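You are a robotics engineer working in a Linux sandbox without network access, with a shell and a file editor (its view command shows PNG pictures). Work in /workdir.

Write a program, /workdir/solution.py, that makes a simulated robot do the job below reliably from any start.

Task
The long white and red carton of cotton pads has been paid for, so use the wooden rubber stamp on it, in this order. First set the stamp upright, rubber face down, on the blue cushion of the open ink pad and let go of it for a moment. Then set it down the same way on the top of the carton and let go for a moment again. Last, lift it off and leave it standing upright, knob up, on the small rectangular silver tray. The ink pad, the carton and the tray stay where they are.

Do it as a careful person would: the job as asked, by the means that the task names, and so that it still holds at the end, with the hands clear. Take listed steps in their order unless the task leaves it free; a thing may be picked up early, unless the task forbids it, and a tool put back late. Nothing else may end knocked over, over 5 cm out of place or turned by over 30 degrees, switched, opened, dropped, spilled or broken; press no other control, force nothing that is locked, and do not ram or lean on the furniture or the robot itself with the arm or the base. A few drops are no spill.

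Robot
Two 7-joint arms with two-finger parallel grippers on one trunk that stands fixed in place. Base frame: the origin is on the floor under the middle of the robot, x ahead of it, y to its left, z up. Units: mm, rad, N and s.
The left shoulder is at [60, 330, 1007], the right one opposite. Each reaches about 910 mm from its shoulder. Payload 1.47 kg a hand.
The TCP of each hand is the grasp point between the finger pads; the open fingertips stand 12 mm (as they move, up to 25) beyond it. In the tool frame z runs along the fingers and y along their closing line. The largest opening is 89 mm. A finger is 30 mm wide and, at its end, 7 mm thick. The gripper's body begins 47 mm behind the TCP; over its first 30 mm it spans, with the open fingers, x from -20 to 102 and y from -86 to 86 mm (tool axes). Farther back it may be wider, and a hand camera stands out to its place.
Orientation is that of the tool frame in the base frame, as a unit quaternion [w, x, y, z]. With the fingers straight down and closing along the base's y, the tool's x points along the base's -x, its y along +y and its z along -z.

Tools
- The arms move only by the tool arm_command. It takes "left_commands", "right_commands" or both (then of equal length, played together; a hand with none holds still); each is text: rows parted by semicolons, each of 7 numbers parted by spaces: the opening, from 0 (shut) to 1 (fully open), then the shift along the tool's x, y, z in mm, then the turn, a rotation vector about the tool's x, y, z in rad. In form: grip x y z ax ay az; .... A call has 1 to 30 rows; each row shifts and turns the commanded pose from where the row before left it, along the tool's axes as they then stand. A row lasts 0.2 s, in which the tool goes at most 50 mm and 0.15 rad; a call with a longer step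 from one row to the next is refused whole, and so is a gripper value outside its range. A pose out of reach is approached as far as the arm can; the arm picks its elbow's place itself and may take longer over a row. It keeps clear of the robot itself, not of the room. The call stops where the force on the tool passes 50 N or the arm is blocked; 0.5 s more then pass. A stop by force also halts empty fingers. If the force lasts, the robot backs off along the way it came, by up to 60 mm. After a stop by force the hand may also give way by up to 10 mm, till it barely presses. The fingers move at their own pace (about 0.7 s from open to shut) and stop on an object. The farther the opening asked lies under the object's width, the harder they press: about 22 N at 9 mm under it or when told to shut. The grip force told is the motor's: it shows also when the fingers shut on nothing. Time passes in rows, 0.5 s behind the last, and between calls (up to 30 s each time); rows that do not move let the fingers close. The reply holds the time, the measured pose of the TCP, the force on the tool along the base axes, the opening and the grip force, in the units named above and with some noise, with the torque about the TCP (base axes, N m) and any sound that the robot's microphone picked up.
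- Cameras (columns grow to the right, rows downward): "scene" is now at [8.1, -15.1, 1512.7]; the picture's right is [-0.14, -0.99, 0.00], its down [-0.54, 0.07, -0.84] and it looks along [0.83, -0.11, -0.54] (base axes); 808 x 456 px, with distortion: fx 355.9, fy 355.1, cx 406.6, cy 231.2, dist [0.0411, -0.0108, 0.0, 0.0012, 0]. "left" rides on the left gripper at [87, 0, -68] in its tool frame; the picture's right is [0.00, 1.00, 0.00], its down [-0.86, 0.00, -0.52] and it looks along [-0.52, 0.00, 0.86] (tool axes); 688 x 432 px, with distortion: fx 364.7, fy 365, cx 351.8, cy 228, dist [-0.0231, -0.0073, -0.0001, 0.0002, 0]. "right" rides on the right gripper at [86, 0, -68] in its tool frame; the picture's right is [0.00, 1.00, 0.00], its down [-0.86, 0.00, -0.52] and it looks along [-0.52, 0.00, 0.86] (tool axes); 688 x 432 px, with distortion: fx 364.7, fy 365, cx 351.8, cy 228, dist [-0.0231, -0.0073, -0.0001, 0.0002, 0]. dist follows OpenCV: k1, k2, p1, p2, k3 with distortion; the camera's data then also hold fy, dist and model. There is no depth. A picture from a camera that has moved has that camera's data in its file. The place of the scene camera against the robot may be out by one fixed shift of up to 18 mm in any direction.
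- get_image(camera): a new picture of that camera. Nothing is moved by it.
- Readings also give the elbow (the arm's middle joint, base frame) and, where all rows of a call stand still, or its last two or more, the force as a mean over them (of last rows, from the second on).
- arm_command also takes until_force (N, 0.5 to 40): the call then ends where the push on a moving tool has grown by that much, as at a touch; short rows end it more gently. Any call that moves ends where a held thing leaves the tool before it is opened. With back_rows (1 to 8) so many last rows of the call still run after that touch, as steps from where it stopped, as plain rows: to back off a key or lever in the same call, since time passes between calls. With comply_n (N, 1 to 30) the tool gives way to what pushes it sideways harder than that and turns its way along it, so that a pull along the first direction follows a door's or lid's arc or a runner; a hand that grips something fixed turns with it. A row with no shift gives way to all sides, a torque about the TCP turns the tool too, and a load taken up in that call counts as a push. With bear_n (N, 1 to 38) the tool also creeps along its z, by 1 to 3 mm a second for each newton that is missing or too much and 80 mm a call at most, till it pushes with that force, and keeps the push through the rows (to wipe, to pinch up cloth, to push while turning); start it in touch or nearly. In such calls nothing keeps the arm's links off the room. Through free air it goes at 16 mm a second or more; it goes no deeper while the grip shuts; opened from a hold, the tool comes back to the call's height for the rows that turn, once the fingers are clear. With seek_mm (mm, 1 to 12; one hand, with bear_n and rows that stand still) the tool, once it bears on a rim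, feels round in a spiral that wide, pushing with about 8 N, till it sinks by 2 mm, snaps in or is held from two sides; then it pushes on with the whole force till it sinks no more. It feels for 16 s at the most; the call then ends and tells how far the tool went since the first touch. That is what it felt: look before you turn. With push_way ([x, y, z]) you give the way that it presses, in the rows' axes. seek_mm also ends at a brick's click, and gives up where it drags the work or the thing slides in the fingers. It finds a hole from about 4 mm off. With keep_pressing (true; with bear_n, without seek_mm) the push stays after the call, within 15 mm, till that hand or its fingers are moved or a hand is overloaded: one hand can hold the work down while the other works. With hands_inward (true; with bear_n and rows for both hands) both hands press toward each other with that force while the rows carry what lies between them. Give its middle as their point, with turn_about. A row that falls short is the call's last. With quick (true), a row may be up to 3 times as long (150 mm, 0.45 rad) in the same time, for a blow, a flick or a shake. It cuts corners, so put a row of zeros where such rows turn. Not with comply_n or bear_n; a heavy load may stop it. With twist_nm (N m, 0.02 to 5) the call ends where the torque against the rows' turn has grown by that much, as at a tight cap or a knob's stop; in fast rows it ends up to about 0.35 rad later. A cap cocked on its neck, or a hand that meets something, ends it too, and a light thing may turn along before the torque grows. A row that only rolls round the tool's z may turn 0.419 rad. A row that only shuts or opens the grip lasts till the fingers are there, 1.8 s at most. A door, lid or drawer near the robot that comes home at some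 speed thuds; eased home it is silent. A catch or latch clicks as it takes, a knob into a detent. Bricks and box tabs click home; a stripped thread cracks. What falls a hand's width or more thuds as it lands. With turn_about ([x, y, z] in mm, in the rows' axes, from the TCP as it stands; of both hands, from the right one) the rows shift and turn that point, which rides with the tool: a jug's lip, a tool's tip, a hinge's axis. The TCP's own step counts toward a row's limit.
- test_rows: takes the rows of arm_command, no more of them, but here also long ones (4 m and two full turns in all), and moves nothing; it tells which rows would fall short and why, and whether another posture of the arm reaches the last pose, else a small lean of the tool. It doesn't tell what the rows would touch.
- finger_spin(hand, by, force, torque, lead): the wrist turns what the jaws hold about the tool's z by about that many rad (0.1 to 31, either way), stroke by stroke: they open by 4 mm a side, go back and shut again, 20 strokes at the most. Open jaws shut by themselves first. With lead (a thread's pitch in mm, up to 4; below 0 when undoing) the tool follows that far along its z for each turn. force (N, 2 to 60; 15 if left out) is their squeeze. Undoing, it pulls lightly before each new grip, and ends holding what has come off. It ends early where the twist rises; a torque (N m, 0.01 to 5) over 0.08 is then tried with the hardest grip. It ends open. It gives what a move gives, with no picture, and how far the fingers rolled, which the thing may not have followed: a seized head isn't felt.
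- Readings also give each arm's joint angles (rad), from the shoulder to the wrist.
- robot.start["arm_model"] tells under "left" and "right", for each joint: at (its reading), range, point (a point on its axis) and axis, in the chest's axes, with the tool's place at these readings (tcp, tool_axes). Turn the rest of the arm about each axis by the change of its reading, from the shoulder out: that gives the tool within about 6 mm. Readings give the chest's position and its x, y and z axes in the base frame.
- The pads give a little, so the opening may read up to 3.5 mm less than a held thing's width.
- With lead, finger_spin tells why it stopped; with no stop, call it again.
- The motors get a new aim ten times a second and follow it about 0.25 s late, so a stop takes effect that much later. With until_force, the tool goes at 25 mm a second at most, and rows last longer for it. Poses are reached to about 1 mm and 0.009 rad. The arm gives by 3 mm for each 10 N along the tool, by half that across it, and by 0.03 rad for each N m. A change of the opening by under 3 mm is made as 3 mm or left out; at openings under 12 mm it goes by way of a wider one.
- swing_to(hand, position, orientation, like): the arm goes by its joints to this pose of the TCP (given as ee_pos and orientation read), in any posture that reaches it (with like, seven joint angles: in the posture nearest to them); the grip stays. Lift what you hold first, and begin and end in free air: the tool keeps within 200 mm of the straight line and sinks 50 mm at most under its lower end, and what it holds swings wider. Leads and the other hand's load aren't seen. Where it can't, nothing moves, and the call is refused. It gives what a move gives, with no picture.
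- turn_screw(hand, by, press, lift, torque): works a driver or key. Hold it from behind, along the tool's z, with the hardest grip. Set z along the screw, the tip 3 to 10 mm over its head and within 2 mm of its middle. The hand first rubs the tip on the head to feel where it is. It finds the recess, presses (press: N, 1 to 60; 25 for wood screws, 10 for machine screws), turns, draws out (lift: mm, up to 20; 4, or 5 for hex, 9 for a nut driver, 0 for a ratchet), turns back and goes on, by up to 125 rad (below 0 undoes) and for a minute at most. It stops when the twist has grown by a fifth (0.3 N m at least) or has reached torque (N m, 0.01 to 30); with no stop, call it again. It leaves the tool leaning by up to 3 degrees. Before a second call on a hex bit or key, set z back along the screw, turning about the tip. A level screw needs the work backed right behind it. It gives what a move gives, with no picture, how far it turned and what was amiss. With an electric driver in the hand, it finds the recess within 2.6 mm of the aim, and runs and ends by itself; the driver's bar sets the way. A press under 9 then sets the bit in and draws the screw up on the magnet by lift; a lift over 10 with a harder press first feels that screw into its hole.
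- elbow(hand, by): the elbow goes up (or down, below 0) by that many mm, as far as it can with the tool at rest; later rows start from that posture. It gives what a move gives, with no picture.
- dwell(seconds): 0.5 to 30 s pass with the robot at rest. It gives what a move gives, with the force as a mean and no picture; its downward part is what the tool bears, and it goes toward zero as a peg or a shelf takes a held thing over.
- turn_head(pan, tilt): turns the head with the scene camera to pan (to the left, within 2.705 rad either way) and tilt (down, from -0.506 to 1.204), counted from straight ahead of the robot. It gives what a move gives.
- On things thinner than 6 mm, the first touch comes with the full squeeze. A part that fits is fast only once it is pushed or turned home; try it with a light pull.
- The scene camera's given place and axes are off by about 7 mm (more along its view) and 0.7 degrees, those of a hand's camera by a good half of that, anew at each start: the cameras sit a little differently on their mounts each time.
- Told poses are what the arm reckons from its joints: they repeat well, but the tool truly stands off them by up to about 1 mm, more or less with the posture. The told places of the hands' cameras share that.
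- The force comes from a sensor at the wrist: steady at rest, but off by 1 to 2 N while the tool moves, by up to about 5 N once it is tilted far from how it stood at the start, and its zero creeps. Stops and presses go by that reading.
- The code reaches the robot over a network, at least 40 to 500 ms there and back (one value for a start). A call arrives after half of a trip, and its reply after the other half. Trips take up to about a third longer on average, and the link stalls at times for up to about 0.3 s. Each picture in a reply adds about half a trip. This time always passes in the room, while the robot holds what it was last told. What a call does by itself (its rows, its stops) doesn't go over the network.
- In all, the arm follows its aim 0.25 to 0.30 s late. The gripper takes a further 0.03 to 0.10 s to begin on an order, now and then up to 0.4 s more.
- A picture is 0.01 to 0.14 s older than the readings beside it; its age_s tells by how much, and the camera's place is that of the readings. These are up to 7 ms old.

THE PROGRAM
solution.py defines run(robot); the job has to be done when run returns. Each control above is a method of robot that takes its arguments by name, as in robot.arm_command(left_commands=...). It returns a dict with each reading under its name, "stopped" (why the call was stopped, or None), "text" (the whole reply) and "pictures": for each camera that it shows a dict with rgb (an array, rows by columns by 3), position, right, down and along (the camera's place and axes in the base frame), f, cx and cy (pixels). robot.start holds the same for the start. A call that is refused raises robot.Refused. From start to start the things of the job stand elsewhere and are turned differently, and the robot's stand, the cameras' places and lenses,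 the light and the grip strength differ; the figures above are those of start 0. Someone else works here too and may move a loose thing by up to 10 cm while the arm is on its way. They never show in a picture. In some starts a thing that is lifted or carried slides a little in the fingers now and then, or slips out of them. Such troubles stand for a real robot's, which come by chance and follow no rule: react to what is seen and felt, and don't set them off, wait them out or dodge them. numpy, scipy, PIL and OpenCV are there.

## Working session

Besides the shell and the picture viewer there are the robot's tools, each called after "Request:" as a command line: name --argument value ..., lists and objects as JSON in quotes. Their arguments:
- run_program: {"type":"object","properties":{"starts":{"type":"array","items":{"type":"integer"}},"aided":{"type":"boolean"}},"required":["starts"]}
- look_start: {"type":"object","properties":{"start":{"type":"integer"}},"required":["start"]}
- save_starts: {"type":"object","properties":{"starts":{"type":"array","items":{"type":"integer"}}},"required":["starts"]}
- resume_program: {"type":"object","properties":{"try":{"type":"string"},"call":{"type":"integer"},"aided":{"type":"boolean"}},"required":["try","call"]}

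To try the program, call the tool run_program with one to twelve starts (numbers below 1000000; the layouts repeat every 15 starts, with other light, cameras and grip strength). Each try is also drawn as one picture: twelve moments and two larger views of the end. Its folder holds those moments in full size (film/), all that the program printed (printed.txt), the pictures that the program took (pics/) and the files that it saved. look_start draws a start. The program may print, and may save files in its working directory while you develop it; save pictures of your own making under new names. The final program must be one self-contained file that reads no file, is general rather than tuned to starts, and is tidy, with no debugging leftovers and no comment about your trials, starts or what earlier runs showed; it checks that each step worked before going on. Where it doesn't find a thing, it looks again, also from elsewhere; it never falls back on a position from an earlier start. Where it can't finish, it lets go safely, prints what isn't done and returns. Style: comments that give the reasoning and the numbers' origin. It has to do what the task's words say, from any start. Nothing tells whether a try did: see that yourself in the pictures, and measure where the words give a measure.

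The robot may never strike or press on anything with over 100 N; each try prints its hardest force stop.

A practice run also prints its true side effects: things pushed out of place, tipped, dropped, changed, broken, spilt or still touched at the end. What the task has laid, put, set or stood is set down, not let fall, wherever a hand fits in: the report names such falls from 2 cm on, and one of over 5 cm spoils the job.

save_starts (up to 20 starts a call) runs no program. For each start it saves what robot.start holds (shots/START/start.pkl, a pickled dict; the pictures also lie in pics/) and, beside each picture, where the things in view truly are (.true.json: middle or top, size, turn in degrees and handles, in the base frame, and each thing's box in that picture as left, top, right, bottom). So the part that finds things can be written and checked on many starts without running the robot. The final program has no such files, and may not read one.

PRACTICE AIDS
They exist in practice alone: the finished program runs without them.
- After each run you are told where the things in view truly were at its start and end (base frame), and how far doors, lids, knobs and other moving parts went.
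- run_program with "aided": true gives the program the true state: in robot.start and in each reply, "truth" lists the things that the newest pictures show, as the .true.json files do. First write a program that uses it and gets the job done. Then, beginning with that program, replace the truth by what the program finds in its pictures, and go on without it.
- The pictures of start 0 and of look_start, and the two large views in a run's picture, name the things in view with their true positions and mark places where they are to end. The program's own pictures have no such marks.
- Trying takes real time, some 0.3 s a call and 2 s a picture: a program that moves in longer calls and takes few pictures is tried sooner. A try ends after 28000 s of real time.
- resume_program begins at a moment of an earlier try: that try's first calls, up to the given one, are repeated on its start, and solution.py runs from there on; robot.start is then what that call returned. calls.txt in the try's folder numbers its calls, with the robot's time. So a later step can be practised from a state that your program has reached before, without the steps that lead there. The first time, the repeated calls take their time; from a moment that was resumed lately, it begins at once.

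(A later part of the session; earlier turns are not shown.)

```bash
cd /workdir; cat src/e_job.py
```

```text
# --------------------------------------------------------------------- job

TITLES = {'pad': 'the ink pad', 'carton': 'the carton', 'tray': 'the tray'}
# Ratings about midway between those of the thing itself and of its best look-alike.
SURE = {'pad': 0.72, 'carton': 0.55, 'tray': 0.8}
# Places (x, and y to the hand's own side) to survey the table from. Each set covers
# all within reach; the second sees what things or fingers hide from the first.
VIEWS = [((540, 430), (680, 300), (540, 170)), ((580, 570), (700, 420), (620, 150))]
VIEW_HEIGHT = 1150.0    # above where the hands start, so clear of the table
BLIND_TILT = 0.95       # with more, what lies under the held stamp is hidden or out of the picture
SWING_HEIGHT = 220.0    # over the table: carton, stamp, fingertips and a swing's 50 mm of sag


def convincing(stamp, rating, share=1.0):
    """Whether a fit reaches that share of the rating that tells the stamp from other
    wooden things. Lying, it shows more outline, and more things look like it."""
    return stamp is not None and rating > share * (0.3 if upright(stamp) else 0.42)


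class Job:
    def __init__(self, robot):
        readings = dict(robot.start)
        self.arms = [Arm(robot, side, readings) for side in HANDS]
        self.room = Room(self.arms)
        self.to_do = ['pad', 'carton', 'tray']
        self.stamp = None       # its pose; None while it has to be looked for
        self.last_seen = None   # the point to begin looking from
        self.taken_from = None  # where it rested before it was picked up
        self.let_go_on = None   # the place that it was set on, till it is picked up again
        self.views = cycle(VIEWS)

    # Moving the empty hands

    def withdraw(self, arm):
        """Back out the way the fingers came in, and rise to where the arm can swing."""
        high = self.room.table + SWING_HEIGHT
        if arm.pose.p[2] < high - 5:
            out = arm.within_reach(backed(arm.pose, 90))
            arm.follow([out, arm.within_reach(not_below(out, high))])

    def travel(self, arm, goal):
        if self.room.table is not None:
            self.withdraw(arm)
        arm.swing(arm.within_reach(goal))

    def rest(self, arm):
        """Out of the other hand's way, high above the table's edge."""
        goal = Pose(np.array([450, 420 * arm.outward, VIEW_HEIGHT]), tool_axes(0, 0.26))
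        if np.linalg.norm(arm.pose.p - goal.p) > 20:
            self.travel(arm, goal)

    def vantage(self, arm, tool):
        """High behind that grip, where the camera sees the stamp and its surroundings."""
        return arm.aimed(not_below(backed(tool, 150), max(self.room.table + SWING_HEIGHT, tool.p[2] + 130)), tool.p)

    # Finding things

    def survey(self):
        """Find whatever is not known, from more and more places."""
        room = self.room
        for _ in VIEWS:
            shots = {arm: [] for arm in self.arms}
            for x, y in next(self.views):
                for arm in self.arms:
                    self.travel(arm, Pose(np.array([x, arm.outward * y, VIEW_HEIGHT]), tool_axes(0, VIEW_TILT)))
                    shots[arm].append(arm.shot())
            first = room.table is None
            if first:
                for arm in self.arms:
                    arm.mount = mount_shift([(Picture(shot), tool) for shot, tool in shots[arm]])
            left, right = ([arm.picture(*shot) for shot in shots[arm]] for arm in self.arms)
            room.overview = left + right
            if first:
                room.table = table_height([*zip(left, left[1:]), *zip(right, right[1:])])
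            for name in FACE:
                if name not in room.places:
                    face, rating = find_place(room.overview, name, room.table)
                    if rating > SURE[name]:
                        room.places[name] = face
            if first and room.places:   # the things' own heights tell the table's to about 2 mm
                room.table = np.mean([face.p[2] - FACE[name][2] for name, face in room.places.items()])
            for name, face in room.places.items():
                face.p[2] = room.table + FACE[name][2]
            for levels, ways in (([room.table], [STANDING]), (room.levels(), [STANDING, LYING])):
                if self.stamp is None:  # from this far it rates lower, and a closer look follows
                    stamp, rating = find_stamp(room.overview, levels, ways=ways)
                    self.stamp = stamp if convincing(stamp, rating, 0.85) else None
            missing = [TITLES[name] for name in FACE if name not in room.places] + ['the stamp'] * (self.stamp is None)
            if not missing:
                if room.front is None:
                    nearest = min(thing.p[0] for thing in (self.stamp, *room.places.values()))
                    room.front = table_front(room.overview, room.table, nearest)
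                return
        raise Setback(f'Not found: {" and ".join(missing)}.')

    def look_down_on(self, spot):
        """Two pictures from above that point and to either side, by the nearer hand."""
        arm = min(self.arms, key=lambda arm: np.linalg.norm(spot - arm.shoulder))
        self.rest(self.other(arm))
        pictures = []
        for side in (-70, 70):
            above = np.array([max(spot[0], self.room.front + 100) - 70, spot[1] + side, self.room.table + 240])
            self.travel(arm, Pose(above, tool_axes(0, VIEW_TILT)))
            pictures.append(arm.look())
        return pictures

    def search_nearby(self):
        """Look for the stamp around where it was: it may have bounced, and been moved too."""
        spot, self.last_seen = self.last_seen, None
        pictures = self.look_down_on(spot)
        # The carton may hide it in one of the two pictures.
        for some in (pictures, pictures[:1], pictures[1:]):
            stamp, rating = find_stamp(some, self.room.levels(spot, 250), spot, 250)
            if convincing(stamp, rating):
                self.stamp = stamp
                return

    def lose(self, name):
        del self.room.places[name]
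        raise Setback(f'Lost sight of {TITLES[name]}.')

    def refit(self, name, pictures):
        """Refine that thing's pose from close by, where half of it in view is enough.
        False if it is not there, give or take twice the survey's error."""
        face = self.room.places[name]
        found, rating = fit_place(pictures, name, face, [4, 4, 0, 0, 0, 0.025], trust=0.8)
        if rating < 0.7 or np.linalg.norm(found.p - face.p) > 12:
            return False
        self.room.places[name] = found
        return True

    def relocate(self, name, pictures):
        """The same, but if it is not there, search as far as it may have been moved."""
        if self.refit(name, pictures):
            return True
        face, rating = find_place(pictures, name, self.room.table, self.room.places[name].p)
        if rating > SURE[name]:
            self.room.places[name] = face
        return rating > SURE[name]

    def accept_stamp(self, fit, picture):
        """Believe a fit only if the newest picture bears it out, which takes less
        where it is as expected. Tells whether it is."""
        before, found = self.stamp, fit[0]
        self.stamp, self.last_seen = None, before.p
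        if found is not None:
            # Half a turn makes no difference to the stamp, but to a grip planned on it.
            found = found if found.R[:, 0] @ before.R[:, 0] > 0 else Pose(found.p, found.R * [-1, -1, 1])
            expected = np.linalg.norm(found.p - before.p) < 20 and angle_between(found, before) < 0.3
            if convincing(found, rate_stamp([picture], *found.at(np.newaxis))[0], 0.75 if expected else 1):
                self.stamp = found
                return expected
        raise Setback('The stamp is not where it was expected.')

    # Handling the stamp

    def other(self, arm):
        return self.arms[arm is self.arms[0]]

    def take(self, step, levels):
        """Close on the stamp, after a look from above and one from close by."""
        arm = step.arm
        self.travel(arm, self.vantage(arm, self.stamp @ step.grip))
        pictures = [arm.look()]
        known, anew = fit_stamp(pictures, self.stamp), find_stamp(pictures, levels, self.stamp.p)
        if not self.accept_stamp(best_fit([known, anew]) if convincing(*anew) else known, pictures[-1]):
            raise Setback('The stamp has moved.')
        arm.opening = OPEN
        arm.go(arm.within_reach(backed(self.stamp @ step.grip, 70)))
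        pictures.append(arm.look())
        if not self.accept_stamp(fit_stamp(pictures, self.stamp), pictures[-1]):
            raise Setback('The stamp has moved.')
        arm.opening, pick = AJAR, self.stamp @ step.grip
        arm.go(backed(pick, RUN_UP), pace=5)
        arm.go(pick, pace=5, until_force=6)
        arm.set_jaws(SHUT)
        # The knob reads 31 mm and the neck 23; the block's length or nothing reads otherwise.
        if not 18 < arm.reading('grip_width') < 35:
            self.stamp = None
            raise Setback('The fingers did not close on the stamp.')
        load = arm.pose.inverse() @ self.stamp
        arm.load = Pose(load.p * [1, 0, 1], load.R)     # the jaws have centred it
        self.stamp = self.let_go_on = None

    def cleared(self, arm, tool):
        """That pose, raised till stamp and hand are above all things near them. Near is
        60 mm: with the ramp up to there, that also clears a thing moved by 100 mm."""
        stamp, hand = tool @ arm.load, tool.points(GRIPPER)
        # A lying stamp may swing down about its knob; the block's corners are 69 mm from that.
        held = np.vstack([stamp.points(STAMP_HULL), stamp.p + (HOVER - 78) * UP])
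        lacking = [(self.room.top_near(points, 60) + margin - points[:, 2]).max()
                   for points, margin in ((held, HOVER), (hand, 15))]
        return tool.moved(max(*lacking, 0) * UP)

    def way_over(self, arm, end):
        """Tool poses from above here to above `end`: low, and away from the table's
        edge, so that the stamp neither falls far nor to the floor should it slip."""
        start = arm.pose
        # The wrist cannot roll on past half a turn, so the shorter way round may not do.
        sweep = arm.bearing(end) + arm.roll(end) - arm.bearing(start) - arm.roll(start)
        pitch = Rotation.from_matrix((turn(sweep * UP) @ start.R).T @ end.R).as_rotvec()
        count = int(np.linalg.norm((end.p - start.p)[:2]) / 30 + (abs(sweep) + np.linalg.norm(pitch)) / 0.25) + 1
        # Two stamp lengths from the edge to tumble in; beyond x = 720 the arms hardly reach across.
        lane, path = min(self.room.front + 170, 720), []
        for i in range(count + 1):
            share, from_ends = i / count, min(i, count - i)
            p = start.p + share * (end.p - start.p)
            p[0] += np.clip(lane - p[0], 0, 20 * from_ends)
            tool = Pose(p, turn(share * sweep * UP) @ start.R @ turn(share * pitch))
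            # A wrist that passes through straight may come out bent the way that reaches less.
            if tilt_of(tool) < LEVEL_TILT:
                tool = arm.lowered_nose(tool, 0.1 * from_ends)
            path.append(self.cleared(arm, tool))
        # Ramps in place of steps: 20 mm from one pose to the next at most.
        heights, order = np.array([tool.p[2] for tool in path]), np.arange(count + 1)
        heights = (heights - 20 * np.abs(order - order[:, None])).max(1)
        return [arm.within_reach(not_below(tool, height)) for tool, height in zip(path, heights)]

    def carry(self, arm, goal):
        """Bring the held stamp over that pose."""
        lifted, *path = self.way_over(arm, goal @ arm.load.inverse())
        arm.go(lifted, pace=12)
        if (tilt_of(lifted) > LEVEL_TILT) == (tilt_of(path[-1]) > LEVEL_TILT) and arm.can_follow(path):
            stopped = arm.follow(path)
            if stopped:
                arm.expect(path[-1], stopped)
        if not arm.is_at(path[-1]):     # the arm has to change its posture, which takes room
            high = self.room.table + SWING_HEIGHT + 30
            arm.follow([arm.within_reach(not_below(arm.pose, high))])
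            arm.swing(arm.within_reach(not_below(path[-1], high)))
            arm.go(path[-1])

    def set_down(self, arm, goal):
        """Feel for the top below, press lightly, let go and wait. The stamp may
        have slid down in the fingers, so the whole way down is felt."""
        tool = goal @ arm.load.inverse()
        arm.follow([tool.moved(HOVER * UP)], pace=5, until_force=3)
        idle = arm.reading('ft_force')[2]
        # At 8 mm/s the stop's delay of 0.25 s adds 2 mm, which is 6 N at most.
        arm.follow([tool.moved(-10 * UP)], pace=1.6, until_force=3)
        arm.bear_down(max(idle + 5, 1))
        if arm.reading('ft_force')[2] < idle + 2:
            raise Setback('The stamp met nothing to stand on.')
        self.stamp, self.last_seen = None, goal.p
        arm.set_jaws(OPEN)
        arm.call('dwell', seconds=1.5)

    def pass_on(self, giver, name):
        """Have the other hand take the offered stamp; returns that hand's step."""
        taker = self.other(giver)
        for attempts_left in (2, 1, 0):
            self.stamp = giver.pose @ giver.load
            step = self.room.receiving(taker, self.stamp, name)
            if not step.arm:
                raise Setback('The other hand cannot take the stamp.')
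            try:
                self.take(step, [self.stamp.p[2] - FOOT])
                break
            except Setback:
                if not (attempts_left and giver.holds()):
                    raise
                if self.stamp is not None:
                    giver.load = giver.pose.inverse() @ self.stamp
                taker.set_jaws(OPEN)
        giver.set_jaws(AJAR)
        giver.go(backed(giver.pose, 40), pace=15)
        self.rest(giver)
        return step

    def step_with_load(self, arm, goals, costs):
        return self.room.best_step(arm, arm.pose @ arm.load, arm.pose.at(np.newaxis), goals, costs, held=True)

    def look_aside(self, arm, name, picture):
        """Find that thing with the stamp in hand: step aside and point the camera
        down, so that the stamp hides little of it."""
        here, room = arm.pose, self.room
        shifts = grid(np.arange(-200, 201, 25), np.arange(-200, 201, 25), (60, 130))
        views = Pose(here.p + shifts, tool_axes(heading_of(here), min(tilt_of(here), VIEW_TILT)))
        # Its edges should show, and as much as may be of where it could have been moved to.
        wanted = room.places[name].points(np.vstack([EDGES[name][::8, :3], ring(100, 0)]))
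        rating = picture.share_seen(here.points((wanted - views.p[:, None]) @ views.R))
        rating -= (np.linalg.norm(shifts, axis=1) + 3 * np.maximum(room.front + 100 - views.p[:, 0], 0)) / 1500
        usable = (arm.spare_reach(views) > 20) & (views.p[:, 0] > room.front + 30)
        for i in peaks(shifts[usable], rating[usable], 140, 3):
            self.carry(arm, Pose(views.p[usable][i], views.R) @ arm.load)
            if self.relocate(name, [arm.look()]):
                return
        self.lose(name)

    def deliver(self, step, name):
        """Set the held stamp on that place, making sure first where exactly it is."""
        arm, spot = step.arm, self.room.places[name].inverse() @ step.goal
        self.carry(arm, step.goal)
        if tilt_of(arm.pose) < BLIND_TILT:
            picture = arm.look()
            if not self.refit(name, [picture]):
                self.look_aside(arm, name, picture)
                step = self.step_with_load(arm, *self.room.spots(name))
                if not step.arm:
                    raise Setback(f'This grip no longer reaches {TITLES[name]}.')
                spot = self.room.places[name].inverse() @ step.goal
                self.carry(arm, step.goal)
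        self.set_down(arm, self.room.places[name] @ spot)
        self.let_go_on = name

    def look_back(self, arm, name):
        """Back off, and see from two places how the stamp was left on that thing."""
        tool, pictures = arm.pose, []
        for view in (arm.within_reach(backed(tool, 70)), self.vantage(arm, tool)):
            arm.go(view, pace=20)
            pictures.append(arm.look())
        stamp, rating = find_stamp(pictures, self.room.levels(self.last_seen, 130), self.last_seen)
        if convincing(stamp, rating):
            self.stamp = stamp
            for picture in pictures:
                picture.hide(stamp.points(STAMP_OUTLINE))
        self.relocate(name, pictures)

    def bring_to(self, name):
        """Set the stamp on that place, or else on a spot from where it can go on."""
        room = self.room
        # Standing it up takes a hand too level to see the place, so that is checked beforehand.
        if not upright(self.stamp) and not self.relocate(name, self.look_down_on(room.places[name].p)):
            self.lose(name)
        direct, offer = room.direct(self.stamp, *room.spots(name)), room.handing_over(self.stamp, name)
        step = cheapest([direct, offer])
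        if not step.arm:
            step = room.relaying(self.stamp, name)
        if not step.arm:
            self.stamp, self.last_seen = None, self.stamp.p
            raise Setback(f'No grip gets the stamp to {TITLES[name]}.')
        self.rest(self.other(step.arm))
        self.take(step, room.levels(self.stamp.p, 130))
        self.taken_from = step.arm.pose @ step.arm.load
        if step is offer:
            self.carry(step.arm, step.goal)
            step = self.pass_on(step.arm, name)
        elif step is not direct:
            self.carry(step.arm, step.goal)
            return self.set_down(step.arm, step.goal)
        self.deliver(step, name)
        self.look_back(step.arm, name)

    def stands_on(self, name):
        """Whether the stamp was set on that place and is seen to stand upright,
        all of it on the face. Looks for whatever is not known."""
        if self.stamp is None and self.last_seen is not None:
            self.search_nearby()
        if self.stamp is None or len(self.room.places) < len(FACE):
            self.survey()
        face, rubber = self.room.places[name], self.stamp.points(corners(BLOCK * [1, 1, 0]) - FOOT * UP)
        # Fits are good to about 3 mm across; in height, stamp and face may each be 6 mm off.
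        on_face = outside(face, FACE[name], rubber).max() < 3 and abs(face.local(rubber)[:, 2].mean()) < 12
        return self.let_go_on == name and upright(self.stamp) and on_face

    def advance(self):
        """Tick off the next place if the stamp stands there, and take it on."""
        self.free_hands(self.put_aside)
        name = self.to_do[0]
        if self.stands_on(name):
            print(f'The stamp stands on {TITLES[self.to_do.pop(0)]}.')
            self.room.whim = 0.0
        elif self.let_go_on == name:
            self.let_go_on = None
            raise Setback(f'The stamp does not stand well on {TITLES[name]}.')
        if self.to_do:
            self.bring_to(self.to_do[0])

    # After a setback

    def put_aside(self, arm):
        """Set the held stamp back, or on a free spot, or at worst straight down."""
        spots = [self.room.table_spots(up) for up in (resting_way(self.taken_from), UP)]
        for goals in (self.taken_from.at(np.newaxis), *spots):
            step = self.step_with_load(arm, goals, np.zeros(len(goals.p)))
            if step.arm:
                self.carry(arm, step.goal)
                return self.set_down(arm, step.goal)
        self.lower_and_release(arm)

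    def lower_and_release(self, arm):
        arm.follow([arm.pose.moved((self.room.table - arm.pose.p[2]) * UP)], pace=3, until_force=3)
        self.stamp, self.last_seen = None, arm.pose.p
        arm.set_jaws(OPEN)

    def free_hands(self, put_down):
        """Open the hands, having `put_down` see to the stamp if one still holds it."""
        for arm in sorted(self.arms, key=lambda arm: arm.load is not None and arm.holds()):
            if arm.load is not None and arm.holds():
                put_down(arm)
            elif arm.load is not None:
                self.stamp, self.last_seen = None, arm.pose.p
            if arm.opening < OPEN:
                arm.set_jaws(OPEN)
            if self.room.table is not None:
                self.withdraw(arm)


def attempt(action, *arguments):
    """Do that, and tell whether it went without a setback."""
    try:
        action(*arguments)
    except Setback as setback:
        print(setback)
        return False
    return True


def run(robot):
    job = Job(robot)
    for _ in range(25):     # four rounds if all goes well; the rest is for setbacks
        if job.to_do and not attempt(job.advance):
            job.room.whim += 0.5
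    attempt(job.free_hands, job.lower_and_release)
    for arm in job.arms:
        attempt(job.rest, arm)
    if job.to_do:
        print(f'Not done: standing the stamp on {" and then on ".join(TITLES[name] for name in job.to_do)}.')
```

```bash
cd /workdir; cat src/d_plan.py; for s in 214 215 217 220; do echo "== $s"; ls runs/023_start$s; cat runs/023_start$s/printed.txt; done
```

```text
# ---------------------------------------------------------------- planning

HOVER = 34.0        # the carried stamp's height over things: it can slide 30 mm down in the fingers
RUN_UP = 55.0       # the last, straight stretch to a grip: the fingertips begin it 15 mm short of the knob
AROUND = np.radians(np.arange(0, 360, 10))


def ring(radius, z):
    return [(radius * np.cos(a), radius * np.sin(a), z) for a in np.arange(8) * np.pi / 4]


# The open hand in the tool frame: the fingers, the gripper's body as specified
# and the round wrist behind it, and where the wrist's bend may be.
FINGERS = np.array([(x, side * y, z) for x in (-15, 0, 15) for side in (-1, 1)
                    for y, z in ((18, 24), (32, 22), (39, 0), (45, -25))], float)
GRIPPER = np.vstack([grid((-20, 20, 61, 102), np.linspace(-86, 86, 7), (-47, -77))]
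                    + [ring(48, z) for z in range(-90, -300, -40)])
BEND = np.array(ring(WRIST_ASIDE + 50, -WRIST_BACK))

# Shifts along a face and turns on it that leave the whole block on it, with
# 8 mm or more to spare. The tray is wide enough for any turn, if only just.
LEEWAY = {'pad': ((0,), (0, -0.2, 0.2)),
          'carton': ((0, -30, 30, -60, 60), (0,)),
          'tray': ((0, -15, 15), (0, -0.25, 0.25, -0.5, 0.5, -0.8, 0.8))}

# One carry: `grip` is the tool in the stamp's frame, `goal` is where the stamp goes.
Step = namedtuple('Step', 'cost arm grip goal')
NO_STEP = Step(np.inf, None, None, None)


def cheapest(steps):
    return min(steps, key=lambda step: step.cost, default=NO_STEP)


def knob_grips(stamp, headings, tilts, room):
    """Tool poses that close on the knob, across the stamp's axis.

    The knob sits 6 mm above the TCP, which leaves it most room to slide. Where
    the fingers may only go `room` below its middle, it sits nearer to their
    lower corner, equally far from both edges.
    """
    heading, tilt = grid(headings, tilts).T
    R = tool_axes(heading, tilt)
    sin, cos = np.abs(np.sin(tilt)), np.cos(tilt)
    from_side = np.minimum(15 + 6 * sin, room / (sin + cos))
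    from_tip = np.minimum(24.5 + 6 * cos, (room - from_side * sin) / cos)
    knob = np.stack([np.sign(tilt) * (from_side - 15), 0 * tilt, 24.5 - from_tip], 1)
    grips = Pose(stamp.p - (R @ knob[..., None])[..., 0], R)
    return grips.at(np.abs(R[:, :, 1] @ stamp.R[:, 2]) < 0.2)


def neck_grips(stamp, headings, tilt):
    """Tool poses square to the stamp's axis: the fingers fit between knob and
    block with a millimetre to spare on each side, and reach 12 mm past the axis."""
    R = tool_axes(headings, tilt)
    return Pose(stamp.points([0, 0, -28]) - 12 * R[:, :, 2], R)


def resting_grips(stamp):
    """Standing, the fingers may come down to the block. Lying, they stop 2.5 mm
    above what the knob lies on; if the knob is hemmed in, the neck may be free."""
    axis = stamp.R[:, 2]
    if axis[2] > 0.8:
        return knob_grips(stamp, AROUND, np.radians([15, 22, 30, 38, 45, 52]), 41.0)
    ways = np.arctan2(axis[1], axis[0]) + np.array([0, np.pi])
    knob = knob_grips(stamp, ways[0] + AROUND, np.radians([-34, -28, -22, -16, -8, 5, 18, 30, 42]), KNOB - 2.5)
    neck = neck_grips(stamp, ways, np.arcsin(axis[2]) * np.array([1, -1]))
    return Pose(np.concatenate([knob.p, neck.p]), np.concatenate([knob.R, neck.R]))


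class Room:
    """What is known of the table and the things on it, and the ways among them."""

    def __init__(self, arms):
        self.arms = arms
        self.table = None       # z of the table's top
        self.front = None       # x of the table's front edge
        self.places = {}        # poses of the faces that the stamp is set on
        self.overview = []      # the latest pictures of the whole table
        self.whim = 0.0         # chance added to costs, so that a new attempt differs

    def gap(self, points):
        """About how far these points are from the table and the things on it."""
        height = points[..., 2] - self.table
        gap = np.maximum(height, self.front - points[..., 0])
        for name, face in self.places.items():
            gap = np.minimum(gap, np.maximum(outside(face, BODY[name], points), height - BODY[name][2]))
        return gap

    def top_near(self, points, reach):
        """The height of the highest thing within `reach` of each point."""
        top = np.zeros(points.shape[:-1])
        for name, face in self.places.items():
            top = np.maximum(top, BODY[name][2] * (outside(face, BODY[name], points) < reach))
        return self.table + top

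    def levels(self, near=np.zeros(3), reach=np.inf):
        """Heights that the stamp may rest on there. The tray's is as good as the table's."""
        return [self.table] + [self.table + FACE[name][2] for name, face in self.places.items()
                               if name != 'tray' and outside(face, BODY[name], near) < reach]

    def awkwardness(self, arm, tools):
        """A cost for each tool pose: low with the hand straight, well within reach
        and clear of things, infinite where it cannot be. 1 is worth a radian of roll."""
        reach = np.min([arm.spare_reach(each) for each in (tools, tools.moved(HOVER * UP), backed(tools, RUN_UP))], 0)
        cost = np.full(len(reach), np.inf)
        near = (reach > 12) & (tools.R[:, 2, 0] > -0.6) & (tilt_of(tools) < 1.7)    # never from below
        tools, reach = tools.at(near), reach[near]
        fingers, gripper, bend = (self.gap(placed(*tools, part)).min(1) for part in (FINGERS, GRIPPER, BEND))
        level = tilt_of(tools) > LEVEL_TILT
        gripper = np.where(level, gripper, np.minimum(gripper, bend))
        # The pad's box is wider than the pad, so the fingers may seem to be in it.
        possible = (fingers > -15) & (gripper > 5)
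        cost[near] = np.where(possible, 0, np.inf) + (
            np.minimum(arm.roll(tools) ** 2, 2 * np.abs(arm.roll(tools))) + tilt_of(tools) + 3 * level
            + 3 * np.abs(tools.R[:, 2, 1]) + np.maximum(60 - reach, 0) / 30
            + (np.maximum(25 - fingers, 0) / 12) ** 2 + (np.maximum(35 - gripper, 0) / 18) ** 2)
        return cost + self.whim * RANDOM.random(len(cost))

    def best_step(self, arm, stamp, picks, goals, goal_costs, held=False):
        """The cheapest pair of a tool pose at the stamp and a goal for it."""
        pick_costs = np.zeros(1) if held else self.awkwardness(arm, picks)
        i, j = grid(*(np.flatnonzero(np.isfinite(costs)) for costs in (pick_costs, goal_costs))).T
        if not len(i):
            return NO_STEP
        grips = stamp.inverse() @ picks
        puts = goals.at(j) @ grips.at(i)
        costs = pick_costs[i] + goal_costs[j] + self.awkwardness(arm, puts)
        for k in np.argsort(costs)[:12]:
            poses = [puts.at(k)] if held else [puts.at(k), picks.at(i[k])]
            if np.isfinite(costs[k]) and all(arm.joints_for(pose) is not None for pose in poses):
                return Step(costs[k], arm, grips.at(i[k]), goals.at(j[k]))
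        return NO_STEP

    def spots(self, name):
        """Poses of the stamp standing on that face, with costs that favour its middle."""
        shift, twist, half_turn = grid(*LEEWAY[name], (0, np.pi)).T
        spots = self.places[name] @ Pose(np.outer(shift, [1, 0, 0]) + FOOT * UP, turn(np.outer(twist + half_turn, UP)))
        # Pressing on an end that overhangs the table would tip the thing.
        overhanging = (shift != 0) & (spots.p[:, 0] < self.front + 35)
        return spots, np.abs(shift) / max(*LEEWAY[name][0], 1) + 2 * twist ** 2 + np.where(overhanging, np.inf, 0)

    def direct(self, stamp, goals, costs):
        return cheapest(self.best_step(arm, stamp, resting_grips(stamp), goals, costs) for arm in self.arms)

    def receiving(self, arm, stamp, name):
        """The step that takes the offered stamp from the far side, the fingers
        staying above those of the other hand, which end 13 mm below the knob's middle."""
        headings = -arm.outward * np.radians([60, 70, 80, 90])
        return self.best_step(arm, stamp, knob_grips(stamp, headings, np.radians([38, 45]), 11.5), *self.spots(name))

    def handing_over(self, stamp, name):
        """The step that takes the stamp by its neck and offers it to the other hand,
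        between the arms, over the table and higher than the carton."""
        if not upright(stamp):
            return NO_STEP
        steps, picks = [], neck_grips(stamp, AROUND, np.radians(88))
        for giver, taker in (self.arms, self.arms[::-1]):
            offer = Pose(np.array([np.clip(self.front + 120, 620, 680), 50 * taker.outward, self.table + 130]),
                         tool_axes(taker.outward * np.radians(70), np.radians(88)))
            # The offer leans inwards too, and the wrist cannot change sides on the way.
            costs = self.awkwardness(giver, picks) + np.where(giver.roll(picks) * taker.outward > 0.15, 0, np.inf)
            for i in np.argsort(costs)[:5]:
                if np.isfinite(costs[i]) and giver.joints_for(picks.at(i)) is not None:
                    grip = stamp.inverse() @ picks.at(i)
                    goal = offer @ grip.inverse()
                    steps.append(Step(costs[i] + self.receiving(taker, goal, name).cost, giver, grip, goal))
        return cheapest(steps)

    def elbow_room(self, points):
        """How far points are, seen from above, from the things and the table's edge."""
        return np.min([points[..., 0] - self.front]
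                      + [outside(face, BODY[name], points) for name, face in self.places.items()], 0)

    def free_spots(self):
        """A few places of bare wood, clear of things and towards the middle."""
        spots = patch(self.front + np.arange(55, 200, 15), np.arange(-400, 401, 20), self.table)
        around = spots[:, None] + np.array(ring(25, 0) + ring(50, 0))
        bare, views = 0, 0
        for picture in self.overview:
            _, _, warm, seen = picture.colour_at(around)
            bare, views = bare + (seen * (warm > 0.2)).sum(1), views + seen.sum(1)
        spots = spots[(self.elbow_room(spots) > 50) & (bare >= 0.85 * views)]
        rating = np.minimum(self.elbow_room(spots), 90) - np.abs(spots[:, 1]) / 8 - spots[:, 0] / 10
        return spots[peaks(spots, rating, 80, 5)]

    def table_spots(self, up):
        """Poses of the stamp on the free spots, with that direction of it upwards."""
        spots = self.free_spots() + UP * (FOOT if up[2] > 0 else KNOB)
        turns = HEADINGS[::4] @ Rotation.align_vectors(UP, up)[0].as_matrix()
        poses = Pose(np.repeat(spots, len(turns), 0), np.tile(turns, (len(spots), 1, 1)))
        return poses.at(self.elbow_room(placed(*poses, STAMP_HULL)).min(1) > 15)

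    def relaying(self, stamp, name):
        """The step to a free spot from which the stamp can go on. It stays on its
        side if it lies, since standing it on the table may leave a mark."""
        for up in (resting_way(stamp), UP):
            goals = self.table_spots(up)
            onward = [self.direct(Pose(p, R), *self.spots(name)).cost for p, R in zip(*goals)]
            step = self.direct(stamp, goals, np.array(onward))
            if step.arm:
                return step
        return NO_STEP
== 214
calls.txt
film
film.png
log.txt
meta.json
pics
printed.txt
solution.py
The stamp has slipped out of the right hand.
The left hand did not arrive: stopped in row 11 (left hand): the force on the tool changed by as much as was asked; the commanded pose now lies on the row's line, as far along as the tool got.
The left hand did not arrive: stopped in row 11 (left hand): the force on the tool changed by as much as was asked; the commanded pose now lies on the row's line, as far along as the tool got.
The stamp has slipped out of the left hand.
The stamp stands on the ink pad.
The stamp stands on the carton.
The stamp stands on the tray.
== 215
calls.txt
film
film.png
log.txt
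meta.json
pics
printed.txt
solution.py
The stamp stands on the ink pad.
The stamp has slipped out of the right hand.
The stamp is not where it was expected.
The stamp met nothing to stand on.
The stamp stands on the carton.
The stamp stands on the tray.
== 217
calls.txt
film
film.png
log.txt
meta.json
pics
printed.txt
solution.py
The stamp has slipped out of the left hand.
The stamp stands on the ink pad.
The stamp stands on the carton.
The stamp has slipped out of the left hand.
The stamp is not where it was expected.
The stamp stands on the tray.
== 220
calls.txt
film
film.png
log.txt
meta.json
pics
printed.txt
solution.py
The stamp stands on the ink pad.
The stamp stands on the carton.
The stamp has moved.
The stamp is not where it was expected.
The stamp stands on the tray.
```

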